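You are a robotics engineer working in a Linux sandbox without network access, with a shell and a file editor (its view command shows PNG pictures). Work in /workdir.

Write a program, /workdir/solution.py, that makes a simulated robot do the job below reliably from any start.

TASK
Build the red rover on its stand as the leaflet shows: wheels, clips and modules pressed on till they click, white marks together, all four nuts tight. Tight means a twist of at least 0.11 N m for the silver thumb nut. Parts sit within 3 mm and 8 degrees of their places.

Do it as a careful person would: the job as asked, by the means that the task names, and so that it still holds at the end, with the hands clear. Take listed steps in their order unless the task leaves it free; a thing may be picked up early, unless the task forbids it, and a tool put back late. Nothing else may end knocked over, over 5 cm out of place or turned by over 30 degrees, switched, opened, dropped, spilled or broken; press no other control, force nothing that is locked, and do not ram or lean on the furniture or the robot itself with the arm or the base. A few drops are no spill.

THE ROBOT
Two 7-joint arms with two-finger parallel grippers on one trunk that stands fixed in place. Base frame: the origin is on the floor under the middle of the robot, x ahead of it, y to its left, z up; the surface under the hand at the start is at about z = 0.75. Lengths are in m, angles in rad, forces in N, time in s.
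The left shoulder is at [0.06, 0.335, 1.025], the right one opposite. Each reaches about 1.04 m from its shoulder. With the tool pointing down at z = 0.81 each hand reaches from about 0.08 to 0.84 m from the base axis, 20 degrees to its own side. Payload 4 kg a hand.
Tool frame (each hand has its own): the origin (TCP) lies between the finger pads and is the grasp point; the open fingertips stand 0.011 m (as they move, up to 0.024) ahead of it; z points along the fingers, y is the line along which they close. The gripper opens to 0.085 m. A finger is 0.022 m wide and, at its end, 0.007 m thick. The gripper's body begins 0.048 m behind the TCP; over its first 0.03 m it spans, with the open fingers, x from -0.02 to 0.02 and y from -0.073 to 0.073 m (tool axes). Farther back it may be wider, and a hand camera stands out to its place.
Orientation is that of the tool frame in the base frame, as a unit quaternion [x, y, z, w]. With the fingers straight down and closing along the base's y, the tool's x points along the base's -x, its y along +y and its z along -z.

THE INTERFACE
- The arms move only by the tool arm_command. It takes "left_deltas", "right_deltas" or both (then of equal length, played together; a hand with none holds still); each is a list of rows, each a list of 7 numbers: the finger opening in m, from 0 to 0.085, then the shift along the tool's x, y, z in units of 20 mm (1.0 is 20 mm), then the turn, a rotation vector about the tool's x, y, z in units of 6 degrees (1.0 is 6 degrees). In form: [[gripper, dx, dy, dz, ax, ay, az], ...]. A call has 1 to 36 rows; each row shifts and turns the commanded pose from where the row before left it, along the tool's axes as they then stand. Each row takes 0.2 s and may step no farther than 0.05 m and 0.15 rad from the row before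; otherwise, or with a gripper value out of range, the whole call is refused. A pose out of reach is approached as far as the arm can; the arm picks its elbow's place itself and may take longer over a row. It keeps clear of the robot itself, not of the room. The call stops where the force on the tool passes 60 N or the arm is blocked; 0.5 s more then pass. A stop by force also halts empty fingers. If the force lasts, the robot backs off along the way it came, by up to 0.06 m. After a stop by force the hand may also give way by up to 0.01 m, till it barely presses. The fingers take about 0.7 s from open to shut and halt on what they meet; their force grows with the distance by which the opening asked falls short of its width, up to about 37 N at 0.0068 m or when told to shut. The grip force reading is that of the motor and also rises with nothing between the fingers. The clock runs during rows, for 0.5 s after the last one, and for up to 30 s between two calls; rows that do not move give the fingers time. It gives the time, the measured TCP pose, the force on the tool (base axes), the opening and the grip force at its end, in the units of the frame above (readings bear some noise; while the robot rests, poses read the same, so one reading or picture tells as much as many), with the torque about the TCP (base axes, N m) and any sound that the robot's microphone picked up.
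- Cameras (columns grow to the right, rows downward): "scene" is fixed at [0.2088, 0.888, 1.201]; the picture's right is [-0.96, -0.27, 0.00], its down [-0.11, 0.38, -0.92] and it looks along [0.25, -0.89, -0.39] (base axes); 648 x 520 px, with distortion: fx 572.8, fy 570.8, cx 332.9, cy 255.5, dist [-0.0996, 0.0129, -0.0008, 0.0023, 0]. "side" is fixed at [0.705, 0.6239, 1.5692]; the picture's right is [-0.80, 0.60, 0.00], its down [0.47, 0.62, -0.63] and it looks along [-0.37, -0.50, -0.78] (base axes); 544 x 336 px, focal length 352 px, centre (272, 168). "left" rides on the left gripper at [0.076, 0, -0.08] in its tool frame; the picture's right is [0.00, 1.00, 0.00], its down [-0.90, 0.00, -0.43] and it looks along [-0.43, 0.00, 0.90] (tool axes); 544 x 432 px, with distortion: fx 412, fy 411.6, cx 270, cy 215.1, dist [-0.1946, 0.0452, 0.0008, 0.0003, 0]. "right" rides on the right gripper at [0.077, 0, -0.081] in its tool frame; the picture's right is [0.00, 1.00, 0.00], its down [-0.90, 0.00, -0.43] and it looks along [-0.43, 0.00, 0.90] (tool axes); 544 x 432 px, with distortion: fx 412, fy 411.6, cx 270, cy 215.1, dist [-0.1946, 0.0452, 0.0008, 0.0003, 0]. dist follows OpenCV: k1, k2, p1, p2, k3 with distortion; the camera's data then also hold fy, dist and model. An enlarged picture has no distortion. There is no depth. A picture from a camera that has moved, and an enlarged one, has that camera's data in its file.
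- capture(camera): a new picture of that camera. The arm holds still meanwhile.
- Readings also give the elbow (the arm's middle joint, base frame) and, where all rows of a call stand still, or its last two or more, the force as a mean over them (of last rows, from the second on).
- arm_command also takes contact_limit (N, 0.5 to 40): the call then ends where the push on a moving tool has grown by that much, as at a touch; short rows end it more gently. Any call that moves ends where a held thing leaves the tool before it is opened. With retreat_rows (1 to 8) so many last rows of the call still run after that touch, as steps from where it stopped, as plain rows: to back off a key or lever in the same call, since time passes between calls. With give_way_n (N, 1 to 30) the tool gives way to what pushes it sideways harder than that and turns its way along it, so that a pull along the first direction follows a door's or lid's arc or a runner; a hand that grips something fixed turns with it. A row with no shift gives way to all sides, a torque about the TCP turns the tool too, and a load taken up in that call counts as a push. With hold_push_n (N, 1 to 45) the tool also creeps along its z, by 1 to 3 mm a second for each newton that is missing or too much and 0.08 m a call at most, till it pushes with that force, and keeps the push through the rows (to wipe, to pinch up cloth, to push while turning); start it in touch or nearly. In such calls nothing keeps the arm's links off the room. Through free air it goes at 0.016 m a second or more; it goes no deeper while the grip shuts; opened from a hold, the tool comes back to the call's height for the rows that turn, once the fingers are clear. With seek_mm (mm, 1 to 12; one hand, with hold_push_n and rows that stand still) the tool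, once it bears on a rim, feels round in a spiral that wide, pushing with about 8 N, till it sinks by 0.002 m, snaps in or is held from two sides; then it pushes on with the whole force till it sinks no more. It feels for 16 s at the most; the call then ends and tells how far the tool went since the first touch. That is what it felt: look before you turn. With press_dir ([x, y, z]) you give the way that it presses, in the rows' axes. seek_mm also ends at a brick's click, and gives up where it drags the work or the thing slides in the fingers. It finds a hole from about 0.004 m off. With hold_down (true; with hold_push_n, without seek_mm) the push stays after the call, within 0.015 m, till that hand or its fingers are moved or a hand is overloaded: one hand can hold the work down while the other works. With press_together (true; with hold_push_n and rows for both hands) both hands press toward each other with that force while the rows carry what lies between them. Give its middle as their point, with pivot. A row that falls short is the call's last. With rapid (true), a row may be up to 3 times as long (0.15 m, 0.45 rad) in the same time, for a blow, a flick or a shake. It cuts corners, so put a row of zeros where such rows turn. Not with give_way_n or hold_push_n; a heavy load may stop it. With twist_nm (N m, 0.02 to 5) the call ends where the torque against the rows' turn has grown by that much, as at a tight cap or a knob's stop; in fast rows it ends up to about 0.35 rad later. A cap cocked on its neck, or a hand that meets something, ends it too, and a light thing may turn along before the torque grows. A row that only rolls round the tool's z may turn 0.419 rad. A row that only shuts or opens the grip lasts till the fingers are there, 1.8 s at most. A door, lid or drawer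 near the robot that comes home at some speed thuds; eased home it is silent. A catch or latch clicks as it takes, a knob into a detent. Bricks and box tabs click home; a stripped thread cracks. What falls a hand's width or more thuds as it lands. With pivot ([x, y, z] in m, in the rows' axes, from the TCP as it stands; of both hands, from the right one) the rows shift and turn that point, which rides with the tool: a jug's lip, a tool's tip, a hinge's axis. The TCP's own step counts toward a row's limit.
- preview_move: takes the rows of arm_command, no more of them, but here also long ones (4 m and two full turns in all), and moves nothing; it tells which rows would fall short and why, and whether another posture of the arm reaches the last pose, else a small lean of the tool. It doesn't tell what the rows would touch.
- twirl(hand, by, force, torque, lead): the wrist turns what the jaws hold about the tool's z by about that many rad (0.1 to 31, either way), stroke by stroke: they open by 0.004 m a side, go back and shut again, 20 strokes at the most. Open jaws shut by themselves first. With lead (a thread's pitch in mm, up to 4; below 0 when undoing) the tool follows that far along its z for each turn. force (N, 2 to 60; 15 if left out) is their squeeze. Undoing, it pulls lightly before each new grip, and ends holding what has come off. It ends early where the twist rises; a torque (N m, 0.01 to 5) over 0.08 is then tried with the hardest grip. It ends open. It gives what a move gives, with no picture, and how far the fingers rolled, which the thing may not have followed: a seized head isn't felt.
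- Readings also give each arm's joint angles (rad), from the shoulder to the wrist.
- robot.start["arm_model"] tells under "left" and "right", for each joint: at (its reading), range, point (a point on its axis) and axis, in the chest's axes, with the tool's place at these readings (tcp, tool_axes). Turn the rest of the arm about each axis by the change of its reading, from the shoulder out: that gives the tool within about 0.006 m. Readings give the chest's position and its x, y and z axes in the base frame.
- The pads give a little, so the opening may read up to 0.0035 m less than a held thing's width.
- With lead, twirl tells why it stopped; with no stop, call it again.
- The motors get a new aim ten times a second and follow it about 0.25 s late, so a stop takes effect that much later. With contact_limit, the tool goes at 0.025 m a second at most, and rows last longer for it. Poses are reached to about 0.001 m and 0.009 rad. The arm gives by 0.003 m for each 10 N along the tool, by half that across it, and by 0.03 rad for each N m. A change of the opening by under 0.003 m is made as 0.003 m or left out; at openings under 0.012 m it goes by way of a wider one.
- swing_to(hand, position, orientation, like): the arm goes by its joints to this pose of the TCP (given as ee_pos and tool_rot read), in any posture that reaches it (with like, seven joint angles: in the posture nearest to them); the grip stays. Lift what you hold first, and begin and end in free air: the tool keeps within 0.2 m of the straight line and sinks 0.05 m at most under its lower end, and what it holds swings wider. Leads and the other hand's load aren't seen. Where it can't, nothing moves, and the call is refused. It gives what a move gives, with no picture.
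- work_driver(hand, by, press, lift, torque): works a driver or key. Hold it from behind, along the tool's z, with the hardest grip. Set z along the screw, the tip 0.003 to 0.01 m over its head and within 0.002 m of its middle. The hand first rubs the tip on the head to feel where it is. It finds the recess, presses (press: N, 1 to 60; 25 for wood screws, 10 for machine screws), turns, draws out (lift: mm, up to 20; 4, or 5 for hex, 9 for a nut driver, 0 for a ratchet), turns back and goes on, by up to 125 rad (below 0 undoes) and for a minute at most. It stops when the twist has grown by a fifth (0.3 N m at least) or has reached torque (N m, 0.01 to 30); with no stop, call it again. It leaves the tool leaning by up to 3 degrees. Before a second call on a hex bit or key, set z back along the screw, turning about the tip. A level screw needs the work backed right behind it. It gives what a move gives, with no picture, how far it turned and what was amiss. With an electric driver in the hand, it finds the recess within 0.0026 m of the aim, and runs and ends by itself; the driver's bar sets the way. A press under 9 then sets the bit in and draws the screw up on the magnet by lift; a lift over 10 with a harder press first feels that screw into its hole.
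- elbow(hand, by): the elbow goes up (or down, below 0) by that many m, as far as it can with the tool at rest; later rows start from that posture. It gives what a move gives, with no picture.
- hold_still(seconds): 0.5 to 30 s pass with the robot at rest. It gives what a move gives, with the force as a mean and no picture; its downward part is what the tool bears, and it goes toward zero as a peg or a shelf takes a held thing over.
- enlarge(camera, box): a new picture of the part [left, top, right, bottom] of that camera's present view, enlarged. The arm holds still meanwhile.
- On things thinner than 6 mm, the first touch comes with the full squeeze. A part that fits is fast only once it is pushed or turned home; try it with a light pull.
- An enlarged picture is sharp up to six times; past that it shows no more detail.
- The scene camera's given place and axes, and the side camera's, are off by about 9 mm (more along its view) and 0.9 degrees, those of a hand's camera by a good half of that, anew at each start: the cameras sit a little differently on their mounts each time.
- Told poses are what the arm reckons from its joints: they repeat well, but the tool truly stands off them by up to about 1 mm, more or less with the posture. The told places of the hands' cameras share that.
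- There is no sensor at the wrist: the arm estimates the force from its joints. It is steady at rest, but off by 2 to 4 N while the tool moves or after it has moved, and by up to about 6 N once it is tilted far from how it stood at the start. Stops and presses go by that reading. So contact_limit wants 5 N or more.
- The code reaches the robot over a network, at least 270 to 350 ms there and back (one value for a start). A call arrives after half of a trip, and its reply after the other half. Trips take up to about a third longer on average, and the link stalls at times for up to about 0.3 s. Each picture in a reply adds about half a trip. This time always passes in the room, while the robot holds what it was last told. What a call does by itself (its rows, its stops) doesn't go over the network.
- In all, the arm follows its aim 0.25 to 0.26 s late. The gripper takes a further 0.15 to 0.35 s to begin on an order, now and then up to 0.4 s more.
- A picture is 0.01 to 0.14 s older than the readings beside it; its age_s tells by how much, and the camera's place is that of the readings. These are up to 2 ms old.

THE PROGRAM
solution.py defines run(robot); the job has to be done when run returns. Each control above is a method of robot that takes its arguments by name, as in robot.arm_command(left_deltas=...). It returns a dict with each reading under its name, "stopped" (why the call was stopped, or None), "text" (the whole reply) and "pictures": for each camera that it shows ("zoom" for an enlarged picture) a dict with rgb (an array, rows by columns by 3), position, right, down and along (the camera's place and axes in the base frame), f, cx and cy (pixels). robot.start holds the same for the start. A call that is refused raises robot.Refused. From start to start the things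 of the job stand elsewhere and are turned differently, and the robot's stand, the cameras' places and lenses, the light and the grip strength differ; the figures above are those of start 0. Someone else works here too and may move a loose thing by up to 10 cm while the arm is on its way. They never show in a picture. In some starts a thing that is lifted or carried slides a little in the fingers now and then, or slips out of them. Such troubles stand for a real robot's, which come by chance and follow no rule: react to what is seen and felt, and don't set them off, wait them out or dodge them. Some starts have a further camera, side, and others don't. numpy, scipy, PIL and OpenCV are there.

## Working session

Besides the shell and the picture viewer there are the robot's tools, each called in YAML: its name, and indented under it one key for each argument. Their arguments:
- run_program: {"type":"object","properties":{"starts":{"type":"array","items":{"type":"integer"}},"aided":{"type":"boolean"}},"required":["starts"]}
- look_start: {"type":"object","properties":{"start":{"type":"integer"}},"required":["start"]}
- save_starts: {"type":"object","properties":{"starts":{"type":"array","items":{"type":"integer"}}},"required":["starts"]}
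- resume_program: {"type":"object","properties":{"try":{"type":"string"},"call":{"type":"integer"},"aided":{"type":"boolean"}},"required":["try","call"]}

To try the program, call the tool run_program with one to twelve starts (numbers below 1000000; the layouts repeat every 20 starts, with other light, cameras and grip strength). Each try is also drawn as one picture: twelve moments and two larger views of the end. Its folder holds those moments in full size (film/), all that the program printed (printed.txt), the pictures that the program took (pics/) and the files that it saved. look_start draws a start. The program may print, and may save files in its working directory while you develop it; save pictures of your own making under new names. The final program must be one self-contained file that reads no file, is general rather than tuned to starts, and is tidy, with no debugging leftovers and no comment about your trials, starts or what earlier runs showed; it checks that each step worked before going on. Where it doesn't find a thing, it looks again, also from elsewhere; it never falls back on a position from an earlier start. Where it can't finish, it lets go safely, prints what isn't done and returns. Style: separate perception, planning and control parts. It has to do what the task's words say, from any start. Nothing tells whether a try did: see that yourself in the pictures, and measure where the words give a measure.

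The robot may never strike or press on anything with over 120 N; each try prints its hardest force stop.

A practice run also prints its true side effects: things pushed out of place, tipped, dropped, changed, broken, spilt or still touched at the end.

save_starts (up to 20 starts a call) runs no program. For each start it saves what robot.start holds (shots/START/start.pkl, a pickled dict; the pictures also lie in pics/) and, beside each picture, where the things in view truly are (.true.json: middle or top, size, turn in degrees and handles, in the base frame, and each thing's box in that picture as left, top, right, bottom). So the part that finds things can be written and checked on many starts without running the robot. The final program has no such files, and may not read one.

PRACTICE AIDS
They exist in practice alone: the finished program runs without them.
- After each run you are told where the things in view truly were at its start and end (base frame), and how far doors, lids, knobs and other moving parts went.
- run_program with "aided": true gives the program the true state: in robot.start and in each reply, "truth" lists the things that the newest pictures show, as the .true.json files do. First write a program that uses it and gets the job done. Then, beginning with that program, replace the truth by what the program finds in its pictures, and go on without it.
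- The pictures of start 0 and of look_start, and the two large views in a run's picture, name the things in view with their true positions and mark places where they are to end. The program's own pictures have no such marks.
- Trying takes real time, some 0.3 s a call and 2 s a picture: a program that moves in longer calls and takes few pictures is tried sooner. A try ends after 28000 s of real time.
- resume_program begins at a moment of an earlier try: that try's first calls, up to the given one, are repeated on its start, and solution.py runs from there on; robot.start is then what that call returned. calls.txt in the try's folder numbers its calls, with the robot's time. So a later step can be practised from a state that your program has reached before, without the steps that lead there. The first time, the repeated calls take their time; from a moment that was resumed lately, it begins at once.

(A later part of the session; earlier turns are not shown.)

```bash
cd /workdir && cat src/f_grips.py src/h_scout.py
```

```text
from e_kinematics import *


# ======================================================================================
# Planning: grips, and which part goes where next
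# ======================================================================================

HOVER = 0.075
STEEPEST_TILT = 62 * DEG
APPROACH_GAPS = {6 * MM: 0.0, 3 * MM: 0.5}
RELEASE_GAPS = {4 * MM: 0.0, 2.5 * MM: 0.2}
TWIRL_GAPS = {4.5 * MM: 0.0}
RUN_UP = 4 * MM
GOOD_ENOUGH, DETOUR = 2.0, 2.5


def room_cost(rooms):
    return np.where(rooms < 1, np.inf, np.interp(rooms, [1, 2, 4, 7, 12], [1.5, 0.7, 0.25, 0.08, 0]))


class Grips:
    """Ways to hold a part: tool poses in its frame, the widths held and how poor each hold is.

    Grips of one family differ only in where the pads sit.
    """

    def __init__(self, poses, widths, costs, families):
        self.poses, self.widths, self.costs, self.families = map(np.array, (poses, widths, costs, families))

    @classmethod
    @functools.cache
    def of(cls, kind):
        rows = []
        for family, ((axis, *spans), angle) in enumerate(itertools.product(kind.faces, np.arange(0, 360, 15) * DEG)):
            closing, (u, v) = np.eye(3)[axis], np.delete(np.eye(3), axis, 0)
            ahead = math.cos(angle) * u + math.sin(angle) * v
            width = np.ptp(spans[axis]) * MM
            for tip, cost in cls.pad_places(spans, closing, ahead, kind):
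                for sign in (-1, 1):
                    R = np.c_[cross(sign * closing, ahead), sign * closing, ahead]
                    rows.append((pose(tip - fingertip(width) * ahead, R), width, cost, 2 * family + (sign > 0)))
        return cls(*zip(*rows))

    @staticmethod
    def pad_places(spans, closing, ahead, kind):
        """Where the middle of the fingertips may stand on a pair of faces, and how poor a hold that is."""
        lines = [np.linspace(*span, 1 if across else 15) * MM for span, across in zip(spans, closing)]
        middle, aside = np.mean(spans, 1) * MM, cross(closing, ahead)
        patch = np.stack(np.meshgrid(*lines), -1).reshape(-1, 3) - middle
        along, across = patch @ ahead, patch @ aside
        tips = np.arange(along.min() + 4 * MM, min(along.max() + 4 * MM, along.min() + 30 * MM), 2.5 * MM)
        reach = int(np.abs(across).max() / (5 * MM))
        places = np.array(list(itertools.product(tips, 4 * MM * np.arange(-reach, reach + 1))))
        inset = np.minimum(places[:, :1] - along, PAD_HALF_WIDTH - np.abs(across - places[:, 1:]))
        covered = (inset > 0).sum(1) + 1e-9
        centres = (inset > 0) @ patch / covered[:, None]
        costs = (1.5 * ramp(inset.max(1), 7 * MM, 3 * MM) ** 2 + (1 - covered / covered.max()) ** 2
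                 + 0.5 * (np.linalg.norm(centres * (1 - closing), axis=1) / 0.02) ** 2 + (places[:, 1] / 0.025) ** 2)
        return [(middle + tip * ahead + offset * aside, cost)
                for (tip, offset), cost, bite in zip(places, costs, inset.max(1)) if bite > 3.5 * MM and cost < 2.2]


class Holds:
    """How well each arm can hold a part at one pose by each grip; worked out on demand."""

    def __init__(self, kind, T, relief, chains, gaps, seat=None, berth=None):
        self.kind, self.relief, self.chains, self.gaps = kind, relief, chains, gaps
        self.seat, self.berth, self.grips = seat, berth, Grips.of(kind)
        self.T, self.poses = T, T @ kind.twins
        self.tools = self.poses[:, None] @ self.grips.poses
        self.possible = (self.tools[..., 2, 2] < -math.cos(STEEPEST_TILT)) & (np.abs(self.tools[..., 2, 1]) < 0.6)
        self.screwed = seat is not None and seat.fixing == SCREWED
        if self.screwed:
            self.possible &= (self.grips.poses[:, 2, 2] < -0.99) & (np.hypot(*self.grips.poses[:, :2, 3].T) < 2 * MM)
        self.pending = self.possible.copy()
        self.costs = np.full((len(chains), *self.possible.shape), np.inf)
        self.openings = np.zeros(self.possible.shape)

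    def fit_costs(self, tools, width):
        """The cost of the tight places round the hand at these poses, and the best opening for each."""
        itself = Relief([(self.kind.solid, self.T)])
        rooms = self.relief.hand_room(width, tools)
        if self.seat is not None and self.seat.sideways:
            entries = tools.copy()
            entries[:, :3, 3] -= (self.T @ inv(self.seat.T))[:3, :3] @ self.seat.way * (self.seat.depth + RUN_UP)
            rooms = np.minimum(rooms, self.relief.hand_room(width, entries))
        costs, openings = np.full(len(tools), np.inf), np.zeros(len(tools))
        for gap, penalty in self.gaps.items():
            opening = min(FULLY_OPEN, width + 2 * gap)
            left = np.flatnonzero(room_cost(rooms) + penalty < costs)
            trial = room_cost(np.minimum(rooms[left], self.relief.hand_room(opening, tools[left]))) + penalty
            left, trial = left[trial < costs[left]], trial[trial < costs[left]]
            free = itself.hand_room(opening, tools[left]) >= 1
            costs[left[free]], openings[left[free]] = trial[free], opening
        return costs, openings

    def best(self, wanted):
        """For each arm and each wanted grip, the least cost over the part's like turns."""
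        for width in np.unique(self.grips.widths[(self.pending & wanted).any(0)]):
            chosen = self.pending & wanted & (self.grips.widths == width)
            fits = np.full(chosen.shape, np.inf)
            fits[chosen], self.openings[chosen] = self.fit_costs(self.tools[chosen], width)
            self.pending &= ~chosen
            if self.screwed:
                fits[:] = fits.max(0)
            if self.berth is not None:
                fits[chosen] += room_cost(self.berth.hand_room(width, self.tools[chosen]))
            chosen &= np.isfinite(fits)
            tools = self.tools[chosen]
            lean = 0.6 * (np.arccos(np.minimum(1, -tools[:, 2, 2])) / (45 * DEG)) ** 2 + 4 * tools[:, 2, 1] ** 2
            for costs, chain in zip(self.costs, self.chains):
                crossing = (self.seat is not None and self.seat.steadied) & (tools[:, 1, 2] * chain.side > 0.25)
                costs[chosen] = fits[chosen] + lean + np.where(crossing, np.inf, self.strains(chain, chosen))
        return np.where(wanted, self.costs.min(1), np.inf)

    def strains(self, chain, chosen):
        """The arm's strain at and over the chosen holds; one of each family stands for the rest."""
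        twins, grips = np.nonzero(chosen)
        _, first, member = np.unique(np.c_[twins, self.grips.families[grips]], axis=0,
                                     return_index=True, return_inverse=True)
        tools = self.tools[twins[first], grips[first]]
        strain = chain.solve(tools)[1]
        tools[:, 2, 3] += HOVER
        within = np.isfinite(strain)
        strain[within] = np.maximum(strain[within], chain.solve(tools[within])[1])
        return strain[member.ravel()]

    def shortlist(self):
        """The few best usable grips of each family."""
        totals = self.best(self.possible.any(0)).min(0) + self.grips.costs
        listed = np.zeros(len(totals), bool)
        for family in np.unique(self.grips.families[np.isfinite(totals)]):
            members = np.flatnonzero((self.grips.families == family) & np.isfinite(totals))
            listed[members[np.argsort(totals[members])[:4]]] = True
        return listed

    @property
    def choice(self):
        """In how many ways the part can be held."""
        return len(np.unique(self.grips.families[self.shortlist]))


@dataclass(eq=False)
class Move:
    """One arm takes a part by one grip from `start` to `goal`, which is a seat or a free spot."""
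    cost: float = math.inf
    part: Part = None
    hand: int = 0
    grip: np.ndarray = None
    width: float = 0.0
    openings: tuple = ()
    start: np.ndarray = None
    goal: np.ndarray = None
    seat: Seat = None


def cheapest(moves):
    return min(moves, key=lambda move: move.cost, default=Move())


class Planner:
    def __init__(self, bench, chains):
        self.bench, self.chains = bench, chains

    def relief(self, things):
        return Relief([(TRAY_FLOOR, self.bench.tray), *things], self.bench.tray[2, 3] + BENCH_LEVEL * MM)

    def taking(self, part, T, relief):
        return Holds(part.kind, T, relief, self.chains, APPROACH_GAPS)

    def leaving(self, part, T, relief):
        return Holds(part.kind, T, relief, self.chains, RELEASE_GAPS)

    def seating(self, seat, relief):
        gaps = TWIRL_GAPS if seat.fixing == SCREWED else RELEASE_GAPS
        berth = Relief([(HELPER_BERTH, self.bench.chassis)]) if seat.steadied and not seat.sideways else None
        return Holds(seat.kind, self.bench.place_of(seat), relief, self.chains, gaps, seat, berth)

    @staticmethod
    def transfer(part, source, target, wanted=True):
        """The best move from one set of holds to another."""
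        wanted = wanted & source.possible.any(0) & target.possible.any(0)
        totals = source.best(wanted) + source.grips.costs
        totals = totals + target.best(wanted & np.isfinite(totals).any(0)) + part.grudges(source.grips)
        hand, grip = np.unravel_index(totals.argmin(), totals.shape)
        a, b = (holds.costs[hand, :, grip].argmin() for holds in (source, target))
        return Move(totals[hand, grip], part, hand, source.grips.poses[grip], source.grips.widths[grip],
                    (source.openings[a, grip], target.openings[b, grip]), source.poses[a], target.poses[b], target.seat)

    def free_spots(self, kind, relief):
        """Level places with room round them, the best first."""
        points = self.bench.lattice(0.01)
        local = apply(inv(self.bench.tray), points)
        cells = np.clip(np.round(points[..., :2] / MM).astype(int) - relief.corner, 0, relief.size - 1)
        free = ((relief.layers[-2][cells[..., 0], cells[..., 1]] < points[..., 2] + (relief.MARGINS[-2] + 1) * MM)
                & (local[..., 0] < BENCH_FRONT * MM - 0.03) & (np.abs(local[..., 1]) > 0.12))
        room = 0.01 * cv2.distanceTransform(np.pad(free, 1).astype(np.uint8), cv2.DIST_L2, 5)[1:-1, 1:-1]
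        merit = np.minimum(room, 0.08) + 0.1 - 0.12 * np.linalg.norm(local[..., :2] * (1.5, 1), axis=-1)
        return [points[at] for at in peaks(merit * (room > kind.solid.radius + 0.005), 4, 0, 7)]

    def resting_poses(self, kind, spot):
        """Poses in which the part could be left at a spot, each with the cost of its unsteadiness."""
        for rest in kind.rests:
            rolls = not kind.fold and abs(rest[2, 2]) < 0.99
            for T in kind.turns_of(rest, 30 * DEG):
                yield shifted(T, spot), 1.5 if rolls else 0.3 * (rest @ np.r_[kind.solid.middle, 1])[2] / 0.015

    def set_aside(self, part, source, relief, spot, onward):
        """The best move to a spot, counting what `onward` says that the rest of the way from there costs."""
        moves = []
        for T, unsteady in self.resting_poses(part.kind, spot):
            move = self.transfer(part, source, self.leaving(part, T, relief), source.shortlist)
            if move.cost < math.inf:
                move.cost += DETOUR + unsteady + onward(T)
                moves.append(move)
        return cheapest(moves)

    def staged(self, part, source, target, relief):
        """The first of two moves that bring the part to its seat."""
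        best = Move()
        for spot in self.free_spots(part.kind, relief) if source.shortlist.any() and target.shortlist.any() else ():
            best = cheapest([best, self.set_aside(part, source, relief, spot, lambda T: self.transfer(
                part, self.taking(part, T, relief), target, target.shortlist).cost)])
            if best.cost < DETOUR + 2.5 * GOOD_ENOUGH:
                break
        return best

    def righting(self, part, source, relief):
        """A move that brings an overturned part nearer to its usual way of lying."""
        def overturned(T):
            return part.kind.tipped(T, part.kind.rests[0])

        def onward(T):
            return overturned(T) if overturned(T) < overturned(part.T) - 30 * DEG else math.inf

        return cheapest(self.set_aside(part, source, relief, spot, onward) for spot in self.free_spots(part.kind, relief)[:3])

    def freeing(self, part, source, relief):
        """A move out of a tight place, to where the part can be gripped in more ways."""
        def onward(T):
            choice = self.taking(part, T, relief).choice
            return 40 / choice if choice > 1.2 * source.choice else math.inf

        return cheapest(self.set_aside(part, source, relief, spot, onward) for spot in self.free_spots(part.kind, relief)[:2])

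    def in_the_way(self, part, T, tools=(), opening=FULLY_OPEN):
        """The loose parts that hinder this part at T, or the hand at these poses."""
        near = [other for other in self.bench.loose(part) if np.linalg.norm(other.middle - T[:3, 3]) < 0.3]
        reliefs = [Relief([(other.kind.solid, other.T)]) for other in near]
        return [other for other, relief in zip(near, reliefs) if any(relief.hand_room(opening, tools) < 2)
                or relief.room(part.kind.solid.skin(4 * MM), T)[0] < 2]

    def seat_blockers(self, part, seat):
        goal = self.bench.place_of(seat)
        entry = shifted(goal, -self.bench.chassis[:3, :3] @ seat.way * (seat.depth + RUN_UP))
        return self.in_the_way(part, goal) + self.in_the_way(part, entry)

    def toward(self, seats, surroundings):
        """The best move toward filling one of the seats, among the things that `surroundings` gives for a part."""
        best, tried = Move(), []
        for part in self.bench.loose():
            entered = [seat for seat in seats if seat.kind is part.kind and self.bench.has_entered(seat, part.T)]
            fitting = entered or [seat for seat in seats if seat.kind is part.kind and not self.seat_blockers(part, seat)]
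            if fitting:
                relief = self.relief([*surroundings(part), (LEAFLET_BERTH, self.bench.leaflet)])
                source = self.taking(part, part.T, relief)
            for seat in fitting:
                target = self.seating(seat, relief)
                tried += [] if entered else [(part, source, target, relief)]
                best = cheapest([best, self.transfer(part, source, target)])
                if best.cost < GOOD_ENOUGH:
                    return best
        for attempt in tried:
            if best.cost > DETOUR + 2.5 * GOOD_ENOUGH:
                best = cheapest([best, self.staged(*attempt)])
        for last_resort in (self.righting, self.freeing):
            if best.cost == math.inf:
                best = cheapest(last_resort(part, source, relief) for part, source, _, relief in tried if source.choice)
        return best

    def clearing(self, seats):
        """A move that takes away a loose part which hinders the filling of a seat."""
        blockers = [other for seat in seats for part in self.bench.loose() if part.kind is seat.kind
                    for other in self.seat_blockers(part, seat)]
        wish = self.toward(seats, lambda part: self.bench.fixtures())
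        if wish.cost < math.inf:
            for T, opening in zip((wish.start, wish.goal), wish.openings):
                blockers += self.in_the_way(wish.part, T, [T @ wish.grip], opening)
        for other in dict.fromkeys(blockers):
            relief = self.relief([*self.bench.things(but=other), (LEAFLET_BERTH, self.bench.leaflet)])
            source = self.taking(other, other.T, relief)
            for spot in self.free_spots(other.kind, relief):
                if all(np.linalg.norm(spot - point) > 0.12 for point in (other.middle, self.bench.chassis[:3, 3])):
                    move = self.set_aside(other, source, relief, spot, lambda T: other.kind.tipped(T, other.T))
                    if move.cost < math.inf:
                        return move
        return Move()

    def holding_pose(self, chain, other_hand):
        """Where shut fingertips can bear on the rover's rear, leaning away from the other hand; None if nowhere."""
        point = apply(self.bench.top()[1], CONTROLLER_SEAT * MM * X)
        leans = [rot(tilt * DEG * cross(Z, unit([back, chain.side, 0]))) for tilt in (15, 27) for back in (0, 1, 3)]
        tools = np.array([backed_off(pose(point, lean @ upright_tool(yaw * DEG)), fingertip(0))
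                          for lean in leans for yaw in range(0, 360, 30)])
        rooms = self.relief(self.bench.things()).hand_room(0, [shifted(T, 0.009 * Z) for T in tools])
        costs = room_cost(rooms) + np.maximum(chain.solve(tools)[1], chain.solve([shifted(T, HOVER * Z) for T in tools])[1])
        for index in np.flatnonzero(np.isfinite(costs)):
            cloud = apply(tools[index], np.vstack([BODY_CLOUD, finger_cloud(0)])[::9])
            cloud = np.vstack([cloud, cloud + HOVER * Z])
            gap = min(solid.distance(apply(inv(T), cloud)).min() for solid, T in other_hand)
            costs[index] += room_cost(gap / (8 * MM) - 1)
        return tools[costs.argmin()] if np.isfinite(costs.min()) else None

    def next_move(self, seats):
        move = self.toward(seats, lambda part: self.bench.things(but=part))
        return move if move.cost < math.inf else self.clearing(seats)
from g_arm import *


# ======================================================================================
# Control: looking round
# ======================================================================================

class Scout:
    """Moves the hands' cameras about and keeps the picture of the bench up to date."""

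    CALIBRATION_VIEWS = {"right": ((0, 25), (-90, 25), (-180, 25), (-270, 65)),
                         "left": ((-90, 65), (0, 25), (-180, 25), (-270, 25))}
    SURVEY_VIEWS = [(-0.02, y, -180) for y in (0.1, 0.28, 0.44)] + [(0.11, y, 0) for y in (0.44, 0.28, 0.1)]
    UNSEEN = Solid([box((-400, 400), (-900, 900), (-100, 90), BARE), box((190, 400), (-900, 900), (0, 220), BARE)])

    def __init__(self, robot):
        self.robot = robot
        self.arms = [Arm(robot, side) for side in ("right", "left")]
        self.bench = self.planner = None
        self.centre = red_spot([View(picture) for picture in robot.start["pictures"].values()])

    def relief(self, extra=()):
        if self.planner is None:
            return Relief([(self.UNSEEN, pose(self.centre))], self.centre[2])
        return self.planner.relief([*self.bench.things(), *extra])

    def park(self, arm, extra=()):
        if not arm.parked:
            yaw = -100 * DEG if arm.side == "left" else -170 * DEG
            arm.travel(pose([0.3, 0, 1.1] + 0.55 * arm.outward, upright_tool(yaw)), self.relief(extra))
            arm.parked = True

    def other(self, arm):
        return self.arms[arm is self.arms[0]]

    def make_way(self, arm):
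        self.park(self.other(arm))

    def look_at(self, arm, point, distance, yaw, slant):
        """A picture of a point from about the wanted side; a list, as there may be no way to get one."""
        self.make_way(arm)
        arm.set_fingers(FULLY_OPEN)
        relief = self.relief()
        for goal in viewpoints(arm.chain, point, distance, yaw * DEG, slant * DEG)[:40]:
            way = relief.hand_room(FULLY_OPEN, goal)[0] >= 12 and arm.way_to(goal, relief)
            if way:
                arm.travel(goal, relief, way)
                return [arm.capture()]
        return []

    def calibrate_on_chassis(self, arm):
        """Find the chassis and, by it, the true seat of the hand's camera; returns the pictures."""
        views, chassis = [], self.bench and self.bench.chassis
        for yaw, slant in self.CALIBRATION_VIEWS[arm.side]:
            views += self.look_at(arm, self.centre, 0.32, yaw, slant)
            if chassis is None and views:
                score, found = find_chassis(views[-1], self.centre)
                if score > BELIEVED:
                    chassis, self.centre = pose(found[:3, 3], rot(heading(found) * Z)), found[:3, 3]
        if chassis is None:
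            raise Setback("the chassis was not found")
        pads = pad_view(views)
        mount = rough_mount(pads)
        for view in views:
            view.T = view.told @ mount
        chassis = fit_pose(CHASSIS, chassis, views, spread([0.02, 0.02, 0.01], [0.002, 0.002, 0.1]), 0.01)
        chassis, arm.correction = calibrate(views, pads, chassis, mount)
        if joint_support(CHASSIS, chassis, views) < BELIEVED:
            raise Setback(f"the {arm.side} camera could not be calibrated")
        self.bench = self.bench or Bench(chassis)
        offset = self.bench.chassis[:3, 3] - chassis[:3, 3]
        arm.bias, arm.T = arm.bias + offset, shifted(arm.T, offset)
        for view in views:
            view.T = shifted(view.T, offset)
        return views

    def scan_side(self, arm):
        """Pictures of the half of the bench that lies on this arm's side."""
        return [view for ahead, aside, yaw in self.SURVEY_VIEWS for view in
                self.look_at(arm, self.centre + [ahead, 0, -0.025] + aside * arm.outward, 0.38, yaw, 20)]

    def survey(self):
        views = []
        for arm in self.arms:
            views += self.calibrate_on_chassis(arm) + self.scan_side(arm)
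            if self.bench.leaflet is None:
                views += self.look_at(arm, self.centre + [0.22, -0.03, 0.08], 0.5, 0, 55)
                self.bench.leaflet = find_leaflet(views, self.bench)[1]
        self.planner = Planner(self.bench, [arm.chain for arm in self.arms])
        for any_rest, kind in itertools.product((False, True), KIT):
            self.identify(kind, views, any_rest=any_rest)

    def identify(self, kind, views, least=BELIEVED, **where):
        """Give the parts of this kind that have no place yet the places that the views bear out."""
        missing = [part for part in self.bench.parts if part.kind is kind and part.T is None and not part.held]
        if missing:
            for part, (score, T) in zip(missing, find_parts(kind, len(missing), views, self.bench, **where)):
                if score > least:
                    part.T = T

    def look_round(self, point, distance, slant, yaws):
        """Pictures of a point from several sides, by the hand that is better placed for it."""
        arm = self.arms[int(point[1] > (0.15 if self.arms[1].parked else -0.15))]
        return [view for yaw in yaws for view in self.look_at(arm, point, distance, yaw, slant)]

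    def find_in_seats(self, part, seats, views):
        """Give a lost part its place, if it has stayed on one of these seats."""
        others = self.bench.things()
        fits = [seen_in_seat(seat, views, self.bench, others, raised) for seat in seats if seat.kind is part.kind
                for raised in np.arange(0, min(seat.depth, 0.023) + MM, 2.5 * MM)]
        score, T = best_of(fits)
        if score > 1.2 * BELIEVED and not any(overlaps(part.kind.solid, T, other.kind.solid, other.T)
                                              for other in self.bench.loose()):
            part.T = T

    def find_again(self, part, seats):
        """Look for a part that is not where it was: first round that place, then everywhere."""
        views, part.sought = [], True
        if part.last_seen is not None:
            point = np.r_[part.last_seen[:2], self.bench.ground(part.last_seen)]
            views = self.look_round(point, 0.38, 18, (0, -90, -180))
            self.find_in_seats(part, seats, views)
            for any_rest in (False, True):
                self.identify(part.kind, views, centre=point, radius=0.14, any_rest=any_rest, least=SURE - 0.05)
        for arm in self.arms if part.T is None else ():
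            views += self.scan_side(arm)
        for least, any_rest in itertools.product((SURE - 0.05, BELIEVED), (False, True)):
            self.identify(part.kind, views, any_rest=any_rest, least=least)
```

```bash
cd /workdir && cat src/i_builder.py
```

```text
from h_scout import *


# ======================================================================================
# Control: putting a held part into its seat
# ======================================================================================

class Fitting:
    """Brings the part in an arm's fingers to its seat and makes it fast there."""

    TRIES = 4
    TOUCH, LIGHT_PUSH, PUSHES, HOLD_DOWN = 10, 12, (22, 34, 45), 40
    HOME, ENTERED, NEARLY_ENTERED, OVERRUN, RIM = 2 * MM, 2.8 * MM, 4.8 * MM, -5 * MM, 2.5 * MM
    ON_THREAD, PITCH_MM, RUN_DOWN, TIGHT, SQUEEZE = 6.5 * MM, 0.8, 30, 0.2, 15

    def __init__(self, scout, arm, move):
        self.scout, self.arm, self.helper, self.load = scout, arm, scout.other(arm), arm.load
        self.seat, self.grip, self.opening, self.feeling = move.seat, move.grip, move.openings[1], False
        self.way = scout.bench.chassis[:3, :3] @ move.seat.way
        self.begun = scout.bench.has_entered(move.seat, move.start)
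        self.goal = scout.bench.nearest_place(move.seat, move.start) if self.begun else move.goal

    @property
    def tool(self):
        """Where the hand stands when the part is home."""
        return self.goal @ inv(self.load.T)

    @property
    def entry(self):
        return shifted(self.tool, -self.way * (RUN_UP + self.seat.depth))

    @property
    def missing(self):
        return (self.tool[:3, 3] - self.arm.T[:3, 3]) @ self.way

    def carry_out(self):
        """A part that was taken up in its seat may be fast there, so it is not lifted off first."""
        if not self.begun:
            self.arm.travel(shifted(self.entry, 0.03 * Z), self.scout.relief())
        if not (self.begun and self.seat.fixing == SCREWED):
            with self.chassis_held() if self.seat.steadied else contextlib.nullcontext():
                self.insert()
        if self.seat.fixing == SCREWED:
            self.tighten()

    def insert(self):
        """The first try goes by sight alone; the later ones also feel for the opening."""
        arm, go_in = self.arm, {LAID: self.lay, PRESSED: self.press, SCREWED: self.set_on_thread}[self.seat.fixing]
        arm.clicked = False
        if self.begun and go_in():
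            return
        for attempt in range(self.TRIES):
            if self.begun or attempt:
                self.draw_back()
            else:
                self.line_up()
            self.line_up()
            self.feeling = attempt > 0
            if go_in():
                return
            if arm.popped:
                break
        self.draw_back()
        raise Setback(f"the {self.seat.kind.name} would not go in")

    def draw_back(self):
        self.arm.move(shifted(self.arm.T, self.way * ((self.entry[:3, 3] - self.arm.T[:3, 3]) @ self.way)))

    @contextlib.contextmanager
    def chassis_held(self):
        """The other hand holds the rover down on its stand meanwhile."""
        helper, hand = self.helper, self.arm.solids() + self.arm.solids(self.tool)
        goal = self.scout.planner.holding_pose(helper.chain, hand)
        if goal is None:
            raise Setback("the rover cannot be held down")
        helper.set_fingers(0)
        helper.travel(shifted(goal, HOVER * Z), self.scout.relief(hand))
        try:
            if helper.move(shifted(goal, 0.015 * Z)):
                raise Setback("the rover cannot be held down")
            helper.move(shifted(goal, -3 * MM * Z), contact_limit=self.TOUCH)
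            helper.press(unit(-Z - 0.35 * self.seat.sideways * self.way), self.HOLD_DOWN, 8, hold_down=True)
            yield
        finally:
            helper.relax()
            helper.rise(HOVER)
            self.scout.park(helper, hand)

    def line_up(self):
        """Look at the held part and at its seat, and bring the one before the other."""
        arm, load = self.arm, self.load
        view = arm.capture()
        _, T = sight_held(self.seat.kind, arm.T @ load.T, view, arm.T)
        load.T = inv(arm.T) @ T
        self.goal = seen_seat(self.seat, self.goal, view, self.scout.bench,
                              [(self.seat.kind.solid, T), *self.helper.solids()])
        shift, angle = gap_between(arm.T, self.entry)
        if shift > 0.7 * MM or angle > 0.008:
            if arm.move(*([shifted(self.entry, 0.015 * Z)] if shift > 0.02 else []), self.entry):
                raise Setback(f"the {arm.side} arm was stopped before the seat")

    def within(self, depth):
        return self.missing < depth or self.arm.clicked

    def slide_in(self, depth):
        """Go on, with a light push where the part catches, till it is within `depth` of home or goes no farther."""
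        arm, before = self.arm, math.inf
        while not (self.within(depth) or arm.popped) and self.missing < before - 2 * MM:
            before = self.missing
            arm.move(shifted(arm.T, (self.missing + MM) * self.way), contact_limit=self.TOUCH)
            if not self.within(depth):
                arm.press(self.way, self.LIGHT_PUSH, 3)
                arm.relax()

    def feed(self, depth):
        """Slide the part in, feeling for the opening where it meets a rim.

        Feeling round with a wheel that is on its shaft already would lever the motor out.
        """
        self.slide_in(depth)
        for _ in range(2 * self.feeling):
            before = self.missing
            if self.within(depth) or self.arm.popped or (self.seat.sideways and before < self.seat.depth - self.RIM):
                break
            self.arm.press(self.way, self.LIGHT_PUSH, 3, seek_mm=3)
            self.arm.relax()
            if self.missing > before - MM:
                break
            self.slide_in(depth)
        return self.within(depth)

    def lay(self):
        return self.feed(self.HOME)

    def press(self):
        """Press the part on till it clicks; one that has done so before may have stayed fast."""
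        arm, part = self.arm, self.load.part
        if self.feed(self.ENTERED) or self.missing < self.NEARLY_ENTERED:
            self.push()
            if not (arm.clicked or arm.popped or self.seat.sideways) and self.missing < self.ENTERED:
                self.push_with_fingertips()
        part.clicked = arm.clicked or (part.clicked and self.missing < self.HOME)
        if not (part.clicked or arm.load):
            arm.rise(HOVER)
            raise Setback(f"the {part.kind.name} did not click")
        return part.clicked

    def push(self):
        for force in self.PUSHES:
            if not (self.within(self.OVERRUN) or self.arm.popped):
                self.arm.press(self.way, force, 6)
        self.arm.relax()

    def push_with_fingertips(self):
        """Let go of the part, in case the fingers bear on something beside it, and push on its top."""
        arm, solid, R = self.arm, self.seat.kind.solid, self.arm.T[:3, :3]
        top = apply(self.goal, solid.tops(np.eye(4), [0], [0]).item() * Z)
        touch = pose(top - R @ [8 * MM * np.clip(-10 * R[2, 0], -1, 1), 0, fingertip(0)], R)
        if self.scout.relief().hand_room(0, touch)[0] < 0:
            return
        arm.unload()
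        self.load.T = inv(touch) @ self.goal
        arm.set_fingers(self.opening)
        arm.rise(0.045)
        arm.set_fingers(0)
        if not arm.move(shifted(touch, 8 * MM * Z), contact_limit=self.TOUCH):
            arm.move(touch, contact_limit=self.TOUCH)
            self.push()

    def set_on_thread(self):
        on = self.feed(self.ON_THREAD)
        self.arm.relax()
        return on

    def tighten(self):
        """Take the nut anew, squarely over its stud, and run it down till it takes the twist that makes it tight."""
        arm, square, rolled, resisted = self.arm, shifted(self.goal @ self.grip, -1.5 * MM * self.way), 0.0, 0
        arm.unload()
        arm.set_fingers(self.load.width + 8 * MM)
        while rolled < 2 * self.RUN_DOWN:
            upright = Rotation.align_vectors([square[:3, 2]], [arm.T[:3, 2]])[0].as_matrix() @ arm.T[:3, :3]
            arm.move(pose(square[:3, 3], upright))
            stopped, angle = arm.twirl(by=31, force=self.SQUEEZE, torque=self.TIGHT, lead=self.PITCH_MM)
            rolled, resisted = rolled + max(angle, 1), resisted + 1 if stopped and "torque asked" in stopped else 0
            if resisted > (rolled < self.RUN_DOWN):
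                return
            if arm.width < self.load.width:
                break
        arm.set_fingers(self.load.width + 8 * MM)
        arm.rise(HOVER)
        self.load.part.lose()
        raise Setback("the nut did not come tight")


# ======================================================================================
# Control: building the rover
# ======================================================================================

class Builder:
    TOUCH = 8
    MOVES_A_PART, SPARE_MOVES = 4, 8
    CLEAR, SEATED = 0.42, 0.25

    def __init__(self, robot):
        self.scout, self.steps = Scout(robot), leaflet_steps()

    @property
    def bench(self):
        return self.scout.bench

    def open_seats(self, step):
        return [seat for seat in step if not (self.bench and self.bench.filling(seat))]

    def build(self):
        if self.scout.planner is None:
            self.scout.survey()
        moves = collections.Counter()
        while step := next(filter(self.open_seats, self.steps), None):
            moves[step[0]] += 1
            if moves[step[0]] > self.MOVES_A_PART * len(step) + self.SPARE_MOVES:
                raise Setback(f"the {self.open_seats(step)[0].kind.name} could not be fitted")
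            try:
                self.advance(self.open_seats(step))
            except Setback as setback:
                self.report(setback)

    def report(self, setback):
        print(f"Trying again: {setback}.")

    def advance(self, seats):
        """Make one move toward filling these seats."""
        wanted = [part for part in self.bench.parts if not part.seat and any(seat.kind is part.kind for seat in seats)]
        for part in wanted:
            if part.T is None:
                self.scout.find_again(part, seats)
        move = self.scout.planner.next_move(seats)
        if move.cost == math.inf:
            for part in wanted:
                part.lose()
            raise Setback(f"no way was found to fit the {seats[0].kind.name}")
        arm = self.scout.arms[move.hand]
        self.scout.make_way(arm)
        if self.pick(arm, move):
            arm.popped = False
            try:
                self.deliver(arm, move)
            except Setback as setback:
                if not isinstance(setback, Slipped):
                    move.part.failed_grips.append(move.grip)
                self.empty_hand(arm, move)
                raise
            finally:
                if arm.popped:
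                    self.doubt_nearest(move)

    def doubt_nearest(self, move):
        """Something has come loose near the move's goal: have the nearest part that had clicked pressed home again."""
        pressed = [part for part in self.bench.parts if part.seat and part.seat.fixing == PRESSED and part is not move.part]
        if pressed:
            min(pressed, key=lambda part: np.linalg.norm(part.middle - move.goal[:3, 3])).seat = None

    def pick(self, arm, move):
        """Take the part; False if it has turned out to lie otherwise than was planned for."""
        part, planned = move.part, move.start @ move.grip
        arm.set_fingers(FULLY_OPEN)
        arm.travel(shifted(planned, HOVER * Z), self.scout.relief())
        others = self.bench.things(but=part)
        score, found = sight(part.kind, move.start, arm.capture(), self.bench, others)
        if score < BELIEVED:
            self.bench.letdowns.append((part.kind, part.middle))
        if score < (BELIEVED if part.sought else self.CLEAR):
            part.lose()
            raise Setback(f"the {part.kind.name} is not where it was")
        part.T, tool = found, found @ move.grip
        shift, angle = gap_between(planned, tool)
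        if shift > 5 * MM or angle > 10 * DEG or self.scout.planner.relief(others).hand_room(move.openings[0], tool)[0] < 0:
            return False
        arm.set_fingers(move.openings[0])
        stopped = arm.move(shifted(tool, 0.05 * Z)) or arm.move(tool, contact_limit=self.TOUCH)
        if not stopped:
            arm.set_fingers(0)
        if stopped or not -3.5 * MM < arm.width - move.width < 2 * MM:
            part.failed_grips.append(move.grip)
            arm.set_fingers(move.openings[0])
            arm.rise(HOVER)
            raise Setback(f"the {part.kind.name} could not be gripped")
        held = inv(move.grip)
        arm.load = Load(part, nudged(held, twist_between(held, inv(arm.T) @ found) * [1, 0, 1, 0, 1, 0]), move.width)
        move.start = found
        part.take()
        return True

    def deliver(self, arm, move):
        """Bring the held part to its seat, or to the spot where it is to be gripped anew."""
        if move.seat is None:
            self.put_down(arm, move.goal, move.openings[1])
        else:
            Fitting(self.scout, arm, move).carry_out()
            self.release(arm, move.openings[1])
            self.inspect(arm, move.part, move.seat)

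    def put_down(self, arm, goal, opening):
        load = arm.load
        arm.travel(shifted(goal @ inv(load.T), 0.04 * Z), self.scout.relief())
        _, T = sight_held(load.part.kind, arm.T @ load.T, arm.capture(), arm.T)
        load.T = inv(arm.T) @ T
        tool = goal @ inv(load.T)
        arm.move(shifted(tool, 0.02 * Z))
        arm.move(shifted(tool, -0.5 * MM * Z), contact_limit=self.TOUCH)
        self.release(arm, opening)

    def release(self, arm, opening):
        if arm.load:
            arm.unload()
            arm.set_fingers(opening)
        arm.rise(HOVER)

    def empty_hand(self, arm, move):
        """After a setback, put the part back where it was taken from, unless it has fallen already."""
        try:
            if arm.load:
                arm.rest(1)
                self.put_down(arm, move.start, move.openings[0])
        except Slipped:
            arm.unload().lose()
            arm.rise(0.04)

    def inspect(self, arm, part, seat):
        """Make sure by pictures that the part sits in its seat; one that has clicked or come tight is fast there."""
        arm.set_fingers(FULLY_OPEN)
        seen = self.shown_seated(part, seat, [arm.capture()]) or self.shown_seated(
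            part, seat, self.scout.look_round(part.middle, 0.25, 30, (0, -180)))
        if not seen and seat.fixing == LAID:
            part.lose()
            raise Setback(f"the {part.kind.name} is not in its seat")
        if not seen:
            print(f"The {part.kind.name} is fast, but the pictures do not show it well.")
        part.T, part.seat = self.bench.place_of(seat), seat

    def shown_seated(self, part, seat, views):
        if not views:
            return False
        self.bench.shift_tray(tray_motion(views, self.bench))
        return seen_in_seat(seat, views, self.bench, self.bench.things(but=part))[0] > self.SEATED

    def finish(self):
        """Leave both hands empty and clear of the work, and say what is left to do."""
        for arm in sorted(self.scout.arms, key=lambda arm: arm.load is None):
            try:
                if arm.load:
                    self.let_go(arm)
                self.scout.park(arm)
            except Setback as setback:
                print(f"The {arm.side} hand is not parked: {setback}.")
        missing = [seat.kind.name for step in self.steps for seat in self.open_seats(step)]
        print("Not fitted: " + ", ".join(missing) + "." if missing else "The rover is built.")

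    def let_go(self, arm):
        """Lower the held part onto whatever is under it and open the fingers."""
        opening = min(FULLY_OPEN, arm.load.width + 8 * MM)
        with contextlib.suppress(Slipped):
            arm.move(shifted(arm.T, (self.bench.ground(arm.T[:3, 3]) - arm.T[2, 3]) * Z), contact_limit=self.TOUCH)
        self.release(arm, opening)


def run(robot):
    builder = Builder(robot)
    try:
        builder.build()
    except Setback as setback:
        print(f"Giving up: {setback}.")
    builder.finish()
```

```bash
cd /workdir && cat dev/spy.py dev/dv.py dev/mk.py dev/e1.py dev/lg.sh dev/t15.py dev/fv.py dev/ed.py; ls runs | tail -20
```

```text
# ---- development harness (never part of the final program) ----
import pickle as _pk, time as _tm, traceback as _tb, base64 as _b64, builtins as _bi
np.set_printoptions(precision=1, suppress=True, linewidth=200)
_LOG = open('log.txt', 'w', buffering=1)
_FITS = open('fits.pkl', 'wb')
def log(*a): _bi.print(*a, file=_LOG)
def print(*a):
    log('##', *a)
    if not str(a[0]).startswith(' '): _bi.print(*a)
def _tl(T): return '%.0f' % (math.acos(min(1, -T[2, 2])) / DEG) + ('^' if T[2, 0] > .1 else 'v' if T[2, 0] < -.1 else '')
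def _short(s):
    return re.sub(r'; the commanded pose.*| \((left|right) hand\)', '', s).replace('the force on the tool changed by as much as was asked', 'TOUCH')
class Spy:
    def __init__(self, robot, n0=0):
        self._r, self.n, self.start, self.Refused, self.pics = robot, n0, robot.start, robot.Refused, 0
    def __getattr__(self, name):
        f = getattr(self._r, name)
        def call(**k):
            side = k.get('hand') or k.get('camera') or ('left' if 'left_deltas' in k else 'right')
            self.n += 1
            try: r = f(**k)
            except self.Refused as x:
                log(self.n, name, side, 'REFUSED', str(x)[:200]); raise
            opts = {a: (np.round(np.array(b, float), 2).tolist()) for a, b in k.items() if a not in ('hand', 'camera', 'position', 'orientation', 'like') and 'deltas' not in a}
            s = ''
            if name == 'arm_command':
                rows = np.array(k[side + '_deltas']); s = 'x%d op%.0f d%s ' % (len(rows), rows[0, 0] / MM, rows[:, 1:4].sum(0) * 20)
            if side + '_ee_pos' in r:
                s += 't%.0f p%s F%s w%.1f g%.0f' % (r['clock'], np.array(r[side + '_ee_pos']) / MM, np.array(r[side + '_wrist_force']), r[side + '_grip_width'] / MM, r[side + '_grip_force'])
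            extra = [l for l in r['text'].split('\n') if l.strip() and not l.startswith(('clock', 'left_', 'right_', 'chest', 'left joints', 'right joints')) and l != r['stopped']] if name != 'capture' else []
            if name == 'capture': self.pics += 1; s += 'pic%d' % self.pics
            if name != 'hold_still' or extra: log(self.n, name[:5], side[0].upper(), s, opts or '', _short(r['stopped'] or ''), ' / '.join(extra)[:400])
            return r
        return call
def _keep(tag, view, items):
    v = view.with_pixels(view.rgb)
    v.__class__ = _Plain; d = dict(v.__dict__)
    d['blockers'] = [(next(o for o in range(90) if fingers(o) is s), T) for s, T in view.blockers]
    if tag == 'pic': view.no = SPY.n; d['rgb'] = cv2.imencode('.png', d['rgb'])[1]
    else: d['rgb'] = None
    _pk.dump((tag, view.no, d, items), _FITS); _FITS.flush()
class _Plain: pass
def _wrap():
    g = globals()
    def sight_(kind, T, view, *a, f=sight):
        r = f(kind, T, view, *a); log('   sight', kind.name, '%.2f' % r[0], twist_between(T, r[1]) * 1e3); _keep('sight', view, [(kind.name, T), (kind.name, r[1])]); return r
    def held_(kind, T, view, tool, f=sight_held):
        r = f(kind, T, view, tool); log('   held', kind.name, '%.2f' % r[0], 'tool axes', (twist_between(T, r[1]).reshape(2, 3) @ tool[:3, :3]).ravel() * 1e3); _keep('held', view, [(kind.name, T), (kind.name, r[1])]); return r
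    def seat_(seat, goal, view, *a, f=seen_seat):
        r = f(seat, goal, view, *a); log('   seat', twist_between(goal, r) * 1e3); return r
    def in_seat(seat, views, bench, others, raised=0.0, f=seen_in_seat):
        r = f(seat, views, bench, others, raised)
        if not raised: log('   inspect', seat.kind.name, '%.2f' % r[0], twist_between(bench.place_of(seat), r[1]) * 1e3); _keep('inspect', views[-1], [(seat.kind.name, r[1])])
        return r
    def tray(views, bench, f=tray_motion):
        r = f(views, bench)
        if not np.allclose(r, np.eye(4)): log('   TRAY', twist_between(bench.chassis, r @ bench.chassis) * 1e3)
        return r
    def parts(kind, count, views, bench, f=find_parts, **k):
        t = _tm.time(); r = f(kind, count, views, bench, **k)
        log('   find', kind.name, 'any' * k.get('any_rest', 0), 'near' * ('radius' in k), *['| %.2f %s up%s' % (s, apply(T, kind.solid.middle) / MM, T[2, :3]) for s, T in r], '%.0fs' % (_tm.time() - t)); return r
    g.update(seen_in_seat=in_seat, tray_motion=tray, find_parts=parts)
    g.update(sight=sight_, sight_held=held_, seen_seat=seat_)
    def next_move(self, seats, f=Planner.next_move):
        _save(); t = _tm.time(); m = f(self, seats)
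        if m.cost < math.inf: log(f"=== {m.part.kind.name} {'seat %s' % (m.seat.T[:3, 3] / MM) if m.seat else 'STAGE'} {'RL'[m.hand]} cost {m.cost:.1f} w{m.width/MM:.0f} open{np.array(m.openings)/MM} {_tl(m.start@m.grip)}>{_tl(m.goal@m.grip)} from {m.start[:3,3]/MM} to {m.goal[:3,3]/MM} ({_tm.time()-t:.0f}s)")
        return m
    Planner.next_move = next_move
    def move(self, *goals, f=Arm.move, **k):
        r = f(self, *goals, **k); e = twist_between(goals[-1], self.T) * 1e3
        if k or np.abs(e[:3]).max() > 1.5: log('      err', e)
        return r
    Arm.move = move
    for name in ('lay', 'press', 'set_on_thread'):
        def home(self, f=getattr(Fitting, name)):
            r = f(self); log('   FIT', self.seat.kind.name, r, 'missing %.1f' % (self.missing / MM), 'off', (self.arm.T[:3, 3] - self.tool[:3, 3]) / MM); return r
        setattr(Fitting, name, home)
    def holding_pose(self, chain, hand, f=Planner.holding_pose):
        T = f(self, chain, hand)
        if T is not None: log('   holder z', T[:3, 2] * 10, 'x', T[:3, 0] * 10, 'gap %.0f' % (1e3 * min(s.distance(apply(inv(W) @ T, BODY_CLOUD)).min() for s, W in hand)))
        return T
    Planner.holding_pose = holding_pose
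    def report(self, setback, f=Builder.report):
        f(self, setback); self.fails = getattr(self, 'fails', 0) + 1
        if self.fails >= FAILS: raise SystemExit
    Builder.report = report
    def capture(self, f=Arm.capture):
        v = f(self); _keep('pic', v, []); return v
    Arm.capture = capture
_STATES = {}
def _save():
    B = BUILDER; seats = [s for st in B.steps for s in st]; b = B.bench
    _STATES[SPY.n] = dict(chassis=b.chassis, tray=b.tray, leaflet=b.leaflet, centre=B.scout.centre,
        parts=[dict(p.__dict__, kind=p.kind.name, seat=seats.index(p.seat) if p.seat else None) for p in b.parts],
        arms=[dict(correction=a.correction, bias=a.bias, opening=a.opening, parked=a.parked) for a in B.scout.arms], start={k: v for k, v in START.items() if k in ('arm_model', 'chest position', 'chest axes')})
    _pk.dump(_STATES, open('states.pkl', 'wb'))
def _restore(B, S):
    seats = [s for st in B.steps for s in st]; b = B.scout.bench = Bench(S['chassis']); b.tray, b.leaflet, B.scout.centre = S['tray'], S['leaflet'], S['centre']
    for p, d in zip(b.parts, S['parts']): p.__dict__.update(d, kind=p.kind, seat=None if d['seat'] is None else seats[d['seat']])
    for a, d in zip(B.scout.arms, S['arms']): a.__dict__.update(d); a.note(SPY.start)
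    B.scout.planner = Planner(b, [a.chain for a in B.scout.arms])
FAILS = 2
RESUME = None
_run = run
def run(robot):
    global SPY, START, Builder, red_spot
    S = RESUME and _pk.loads(_b64.b64decode(RESUME[1]))
    SPY = Spy(robot, RESUME[0] if S else 0); _wrap()
    if S:
        SPY.start = {'pictures': {}, **S['start'], **robot._r.hold_still(seconds=.5)} if False else {'pictures': {}, **SPY.hold_still(seconds=.5), **S['start']}
        red_spot = lambda views: S['centre']
    START = SPY.start
    class B(Builder):
        def __init__(self, robot):
            global BUILDER
            super().__init__(robot); BUILDER = self
            if S: _restore(self, S)
    Builder = B
    t = _tm.time()
    try: _run(SPY)
    except BaseException:
        log(_tb.format_exc()); _bi.print('CRASH', _tb.format_exc()[-400:])
    finally:
        import resource; log('real %.0f s, cpu %.0f s, rss %.0f' % (_tm.time() - t, _tm.process_time(), resource.getrusage(0).ru_maxrss / 1e3))
import sys,pickle,time,glob,json;sys.path[:0]=['/workdir']
import importlib
from solution import *
from PIL import Image,ImageDraw
np.set_printoptions(precision=3,suppress=True,linewidth=200)
def overlay(view,items,box=None,k=3,col=[(255,0,255),(0,255,255),(255,255,0),(0,255,0)],label=None):
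    """items: (solid,T); box in px"""
    im=Image.fromarray(view.rgb)
    if box is None: box=(0,0,*view.size)
    box=[int(b) for b in box]
    im=im.crop(box);im=im.resize((int(im.width*k),int(im.height*k)),Image.BICUBIC);d=ImageDraw.Draw(im)
    for i,(s,T) in enumerate(items):
        o=outline_of(s,T,view,most=600)
        for p in (view.project(apply(T,o.points))-box[:2]+.5)*k: d.ellipse([p[0]-.8,p[1]-.8,p[0]+.8,p[1]+.8],fill=col[i%len(col)])
    if label: d.text((3,3),label,fill=(255,0,255))
    return im
def around(view,solid,T,pad=.012):
    c=apply(T,solid.middle);p=view.project(c);r=(solid.radius+pad)*view.scale(c);return (p[0]-r,p[1]-r,p[0]+r,p[1]+r)
def tile(ims,cols,out='/workdir/view/a.png',size=None):
    if size: ims=[i.resize((size,int(size*i.height/i.width)),Image.LANCZOS) for i in ims]
    w=max(i.width for i in ims);h=max(i.height for i in ims);M=Image.new('RGB',(w*min(cols,len(ims)),h*((len(ims)+cols-1)//cols)))
    for k,i in enumerate(ims): M.paste(i,((k%cols)*w,(k//cols)*h))
    M.save(out)
def load(n):
    """views in the right arm's frame, chassis pose"""
    d=pickle.load(open('/workdir/dev/data.pkl','rb'))[n];D=pickle.load(open(d['file'],'rb'));C=d['cal']['right'][0];vs=[]
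    for e in D['log']:
        T,c=d['cal'][e['hand']];b=C[:3,3]-T[:3,3]
        v=mkview(e,c,b);v.tag=e['tag'];v.hand=e['hand'];vs.append(v)
    return vs,C
def truth(n): return json.load(open(f'/workdir/shots/{n%20}/pics/000_scene.true.json'))['things']
def ortho(vs,C,level,xr=(-260,260),yr=(-600,600),res=.8):
    xs,ys=np.arange(*xr,res)*MM,np.arange(*yr,res)*MM
    g=apply(C,np.stack([*np.meshgrid(xs,ys,indexing='ij'),np.full((len(xs),len(ys)),level)],-1));st=[]
    for v in vs:
        p=v.project(g).astype(np.float32);im=cv2.remap(v.rgb,p[...,0],p[...,1],cv2.INTER_LINEAR).astype(np.float32)
        ok=v.inside(p)&~((p[...,1]>270)&(np.abs(p[...,0]-272)>110));im[~ok]=np.nan;st.append(im)
    return np.array(st)
def mkview(e,c=None,b=0):
    R=(View(e['pic']).told@inv(CAMERA_IN_TOOL))[:3,:3];T=pose(e['T'][:3,3]+b,R)
    return View(e['pic'],apply(T,CAMERA_IN_TOOL[:3,3]),c,[(fingers(85),T)])
def state(run,n=None):
    """bench, chains, steps from a dev run's saved state"""
    A=pickle.load(open(glob.glob(f'/workdir/runs/{run}*/states.pkl')[0],'rb'));S=A[max(A) if n is None else n]
    steps=leaflet_steps();seats=[s for st in steps for s in st];b=Bench(S['chassis']);b.tray,b.leaflet=S['tray'],S['leaflet']
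    for p,d in zip(b.parts,S['parts']): p.__dict__.update(d,kind=p.kind,seat=None if d['seat'] is None else seats[d['seat']])
    st=S['start'];chains=[Chain(st['arm_model'][s],pose(st['chest position'],np.transpose(st['chest axes']))) for s in('right','left')]
    return b,chains,steps
KINDS={k.name:k for k in KIT}
def fits(run,lo=0,hi=1e9):
    out=[];rgb={};f=open(glob.glob(f'/workdir/runs/{run}*/fits.pkl')[0],'rb');raw=[]
    try:
        while 1:
            e=pickle.load(f);raw+=e if isinstance(e,list) else [e]
    except EOFError: pass
    for tag,n,d,items in raw:
        if not lo<=n<=hi: continue
        if d['rgb'] is None: d['rgb']=rgb[n]
        elif d['rgb'].ndim<3: d['rgb']=rgb[n]=cv2.imdecode(d['rgb'],1)
        v=View.__new__(View);v.__dict__.update(d);v.blockers=[(fingers(o),T) for o,T in d['blockers']]
        out.append((tag,n,v,[(KINDS[k],T) for k,T in items]))
    return out
def survey(run):
    """survey views (corrected), and the first saved state"""
    d=glob.glob(f'/workdir/runs/{run}*')[0];A=pickle.load(open(d+'/states.pkl','rb'));S=A[min(A)]
    side={int(l.split()[0]):l.split()[2] for l in open(d+'/log.txt') if ' captu ' in l}
    views=[];count={'R':0,'L':0}
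    for tag,n,v,_ in fits(run,0,min(A)):
        if tag!='pic': continue
        a=S['arms']['RL'.index(side[n])];count[side[n]]+=1
        if count[side[n]]<=4: v.T=shifted(v.told@a['correction'],a['bias'])
        views.append(v)
    b,ch,steps=state(run,min(A));return views,b,ch
"""python3 dev/mk.py [run_folder call] [extra.py]: dev build, optionally resuming from a saved state"""
import sys,subprocess,pickle,base64,glob
a=sys.argv[1:];extra=[x for x in a if x.endswith('.py')];a=[x for x in a if not x.endswith('.py')]
subprocess.run(['python3','/workdir/dev/build.py','/workdir/dev/spy.py',*extra],check=True)
if a:
    S=pickle.load(open(glob.glob(f'/workdir/runs/{a[0]}*/states.pkl')[0],'rb'));n=int(a[1])
    assert n in S,sorted(S)
    t=open('/workdir/solution.py').read().replace('RESUME = None',f'RESUME = ({n}, "{base64.b64encode(pickle.dumps(S[n])).decode()}")')
    open('/workdir/solution.py','w').write(t)
FAILS = 10
#!/bin/bash
# lg.sh run [from_call [to_call]] : condensed log
awk -v a=${2:-0} -v b=${3:-99999} '/^[0-9]+ /{n=$1} n>=a && n<=b' /workdir/runs/$1*/log.txt | grep -v "swing [LR] t.*g[0-9]* *$\|op85 .*g0 *$\|captu\|^      err" | sed -E "s/'(hold_push_n|press_dir|contact_limit|seek_mm)'/\1/g; s/arm_c //; s/ +/ /g; s/press_dir: \[[^]]*\]//; s/it sank and bears again, or is held from two sides/SANK/; s/tool went since the first touch/went/" | cut -c1-${W:-230}
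"""offline planning of the whole build on the detected poses"""
from dv import *
def bench_of(n):
    F=pickle.load(open(f'/workdir/dev/seen{n}.pkl','rb'));b=Bench(F[-1])
    for p,T in zip(b.parts,F): p.T=T
    b.leaflet=F[-2]
    st=pickle.load(open(f'/workdir/shots/{n%20}/start.pkl','rb'))
    chains=[Chain(st['arm_model'][s],pose(st['chest position'],np.transpose(st['chest axes']))) for s in('right','left')]
    return b,chains
def tl(T): return '%.0f'%(math.acos(min(1,-T[2,2]))/DEG)+('^' if T[2,0]>.1 else 'v' if T[2,0]<-.1 else '')
def fill(b,P,step,out,brief=True):
    for k in range(12):
        seats=[s for s in step if not b.filling(s)]
        if not seats: return True
        t=time.time();m=P.next_move(seats)
        if m.cost==math.inf:
            out.append('FAIL '+seats[0].kind.name)
            p=next(p for p in b.loose() if p.kind is seats[0].kind);p.T,p.seat=b.place_of(seats[0]),seats[0];continue
        if not brief or m.cost>4.5 or not m.seat: out.append(f"{m.part.kind.name[:5]}{'' if m.seat else '*'} {'RL'[m.hand]} {m.cost:.1f} w{m.width/MM:.0f} {tl(m.start@m.grip)}>{tl(m.goal@m.grip)}"+(f" ({time.time()-t:.0f}s)" if time.time()-t>8 else ''))
        m.part.T,m.part.seat=(b.place_of(m.seat) if m.seat else m.goal),m.seat
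    out.append('LOOP')
if __name__=='__main__':
  for n in map(int,sys.argv[1:]):
    b,chains=bench_of(n);P=Planner(b,chains);out=[];t0=time.time()
    for step in leaflet_steps(): fill(b,P,step,out)
    print(n,'%.0fs'%(time.time()-t0),' | '.join(out),flush=True)
  import resource;print('peak',resource.getrusage(resource.RUSAGE_SELF).ru_maxrss/1e3)
"""python3 fv.py run n1 n2 ... : overlays of the fits at these calls (raw | fitted)"""
from dv import *
F=fits(sys.argv[1]);ims=[];pad=float(os.environ.get('PAD',.015)) if (os:=__import__('os')) else 0
for n in map(int,sys.argv[2:]):
    E=[f for f in F if f[1]==n];f=next((f for f in E if f[3]),E[0]);v=f[2]
    if f[3]:
        k,T=f[3][-1];b=around(v,k.solid,T,pad);s=420/(b[2]-b[0])
        ims+=[overlay(v,[],b,s,label=f'{n} {f[0]}'),overlay(v,[(k.solid,T)],b,s)]
    else: ims.append(overlay(v,[],(56,0,488,432),420/432,label=f'{n}'))
tile(ims,int(os.environ.get('COLS',4)))
def sub(p,*pairs):
    p='/workdir/'+(p if '/' in p else 'src/'+p);t=open(p).read()
    for a,b in pairs:
        assert t.count(a)==1,(p,a,t.count(a))
        t=t.replace(a,b)
    open(p,'w').write(t)
def between(p,a,b,new):
    p='/workdir/'+(p if '/' in p else 'src/'+p);t=open(p).read();assert t.count(a)==1,(a,t.count(a));i=t.index(a);j=t.index(b,i+1) if b else len(t)
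    open(p,'w').write(t[:i]+new+t[j:])
021_start15
021_start16
021_start17
021_start18
021_start19
021_start21
021_start22
021_start23
022_start31
022_start32
022_start33
022_start34
022_start35
022_start36
022_start37
022_start39
022_start41
022_start42
022_start43
022_start44
```

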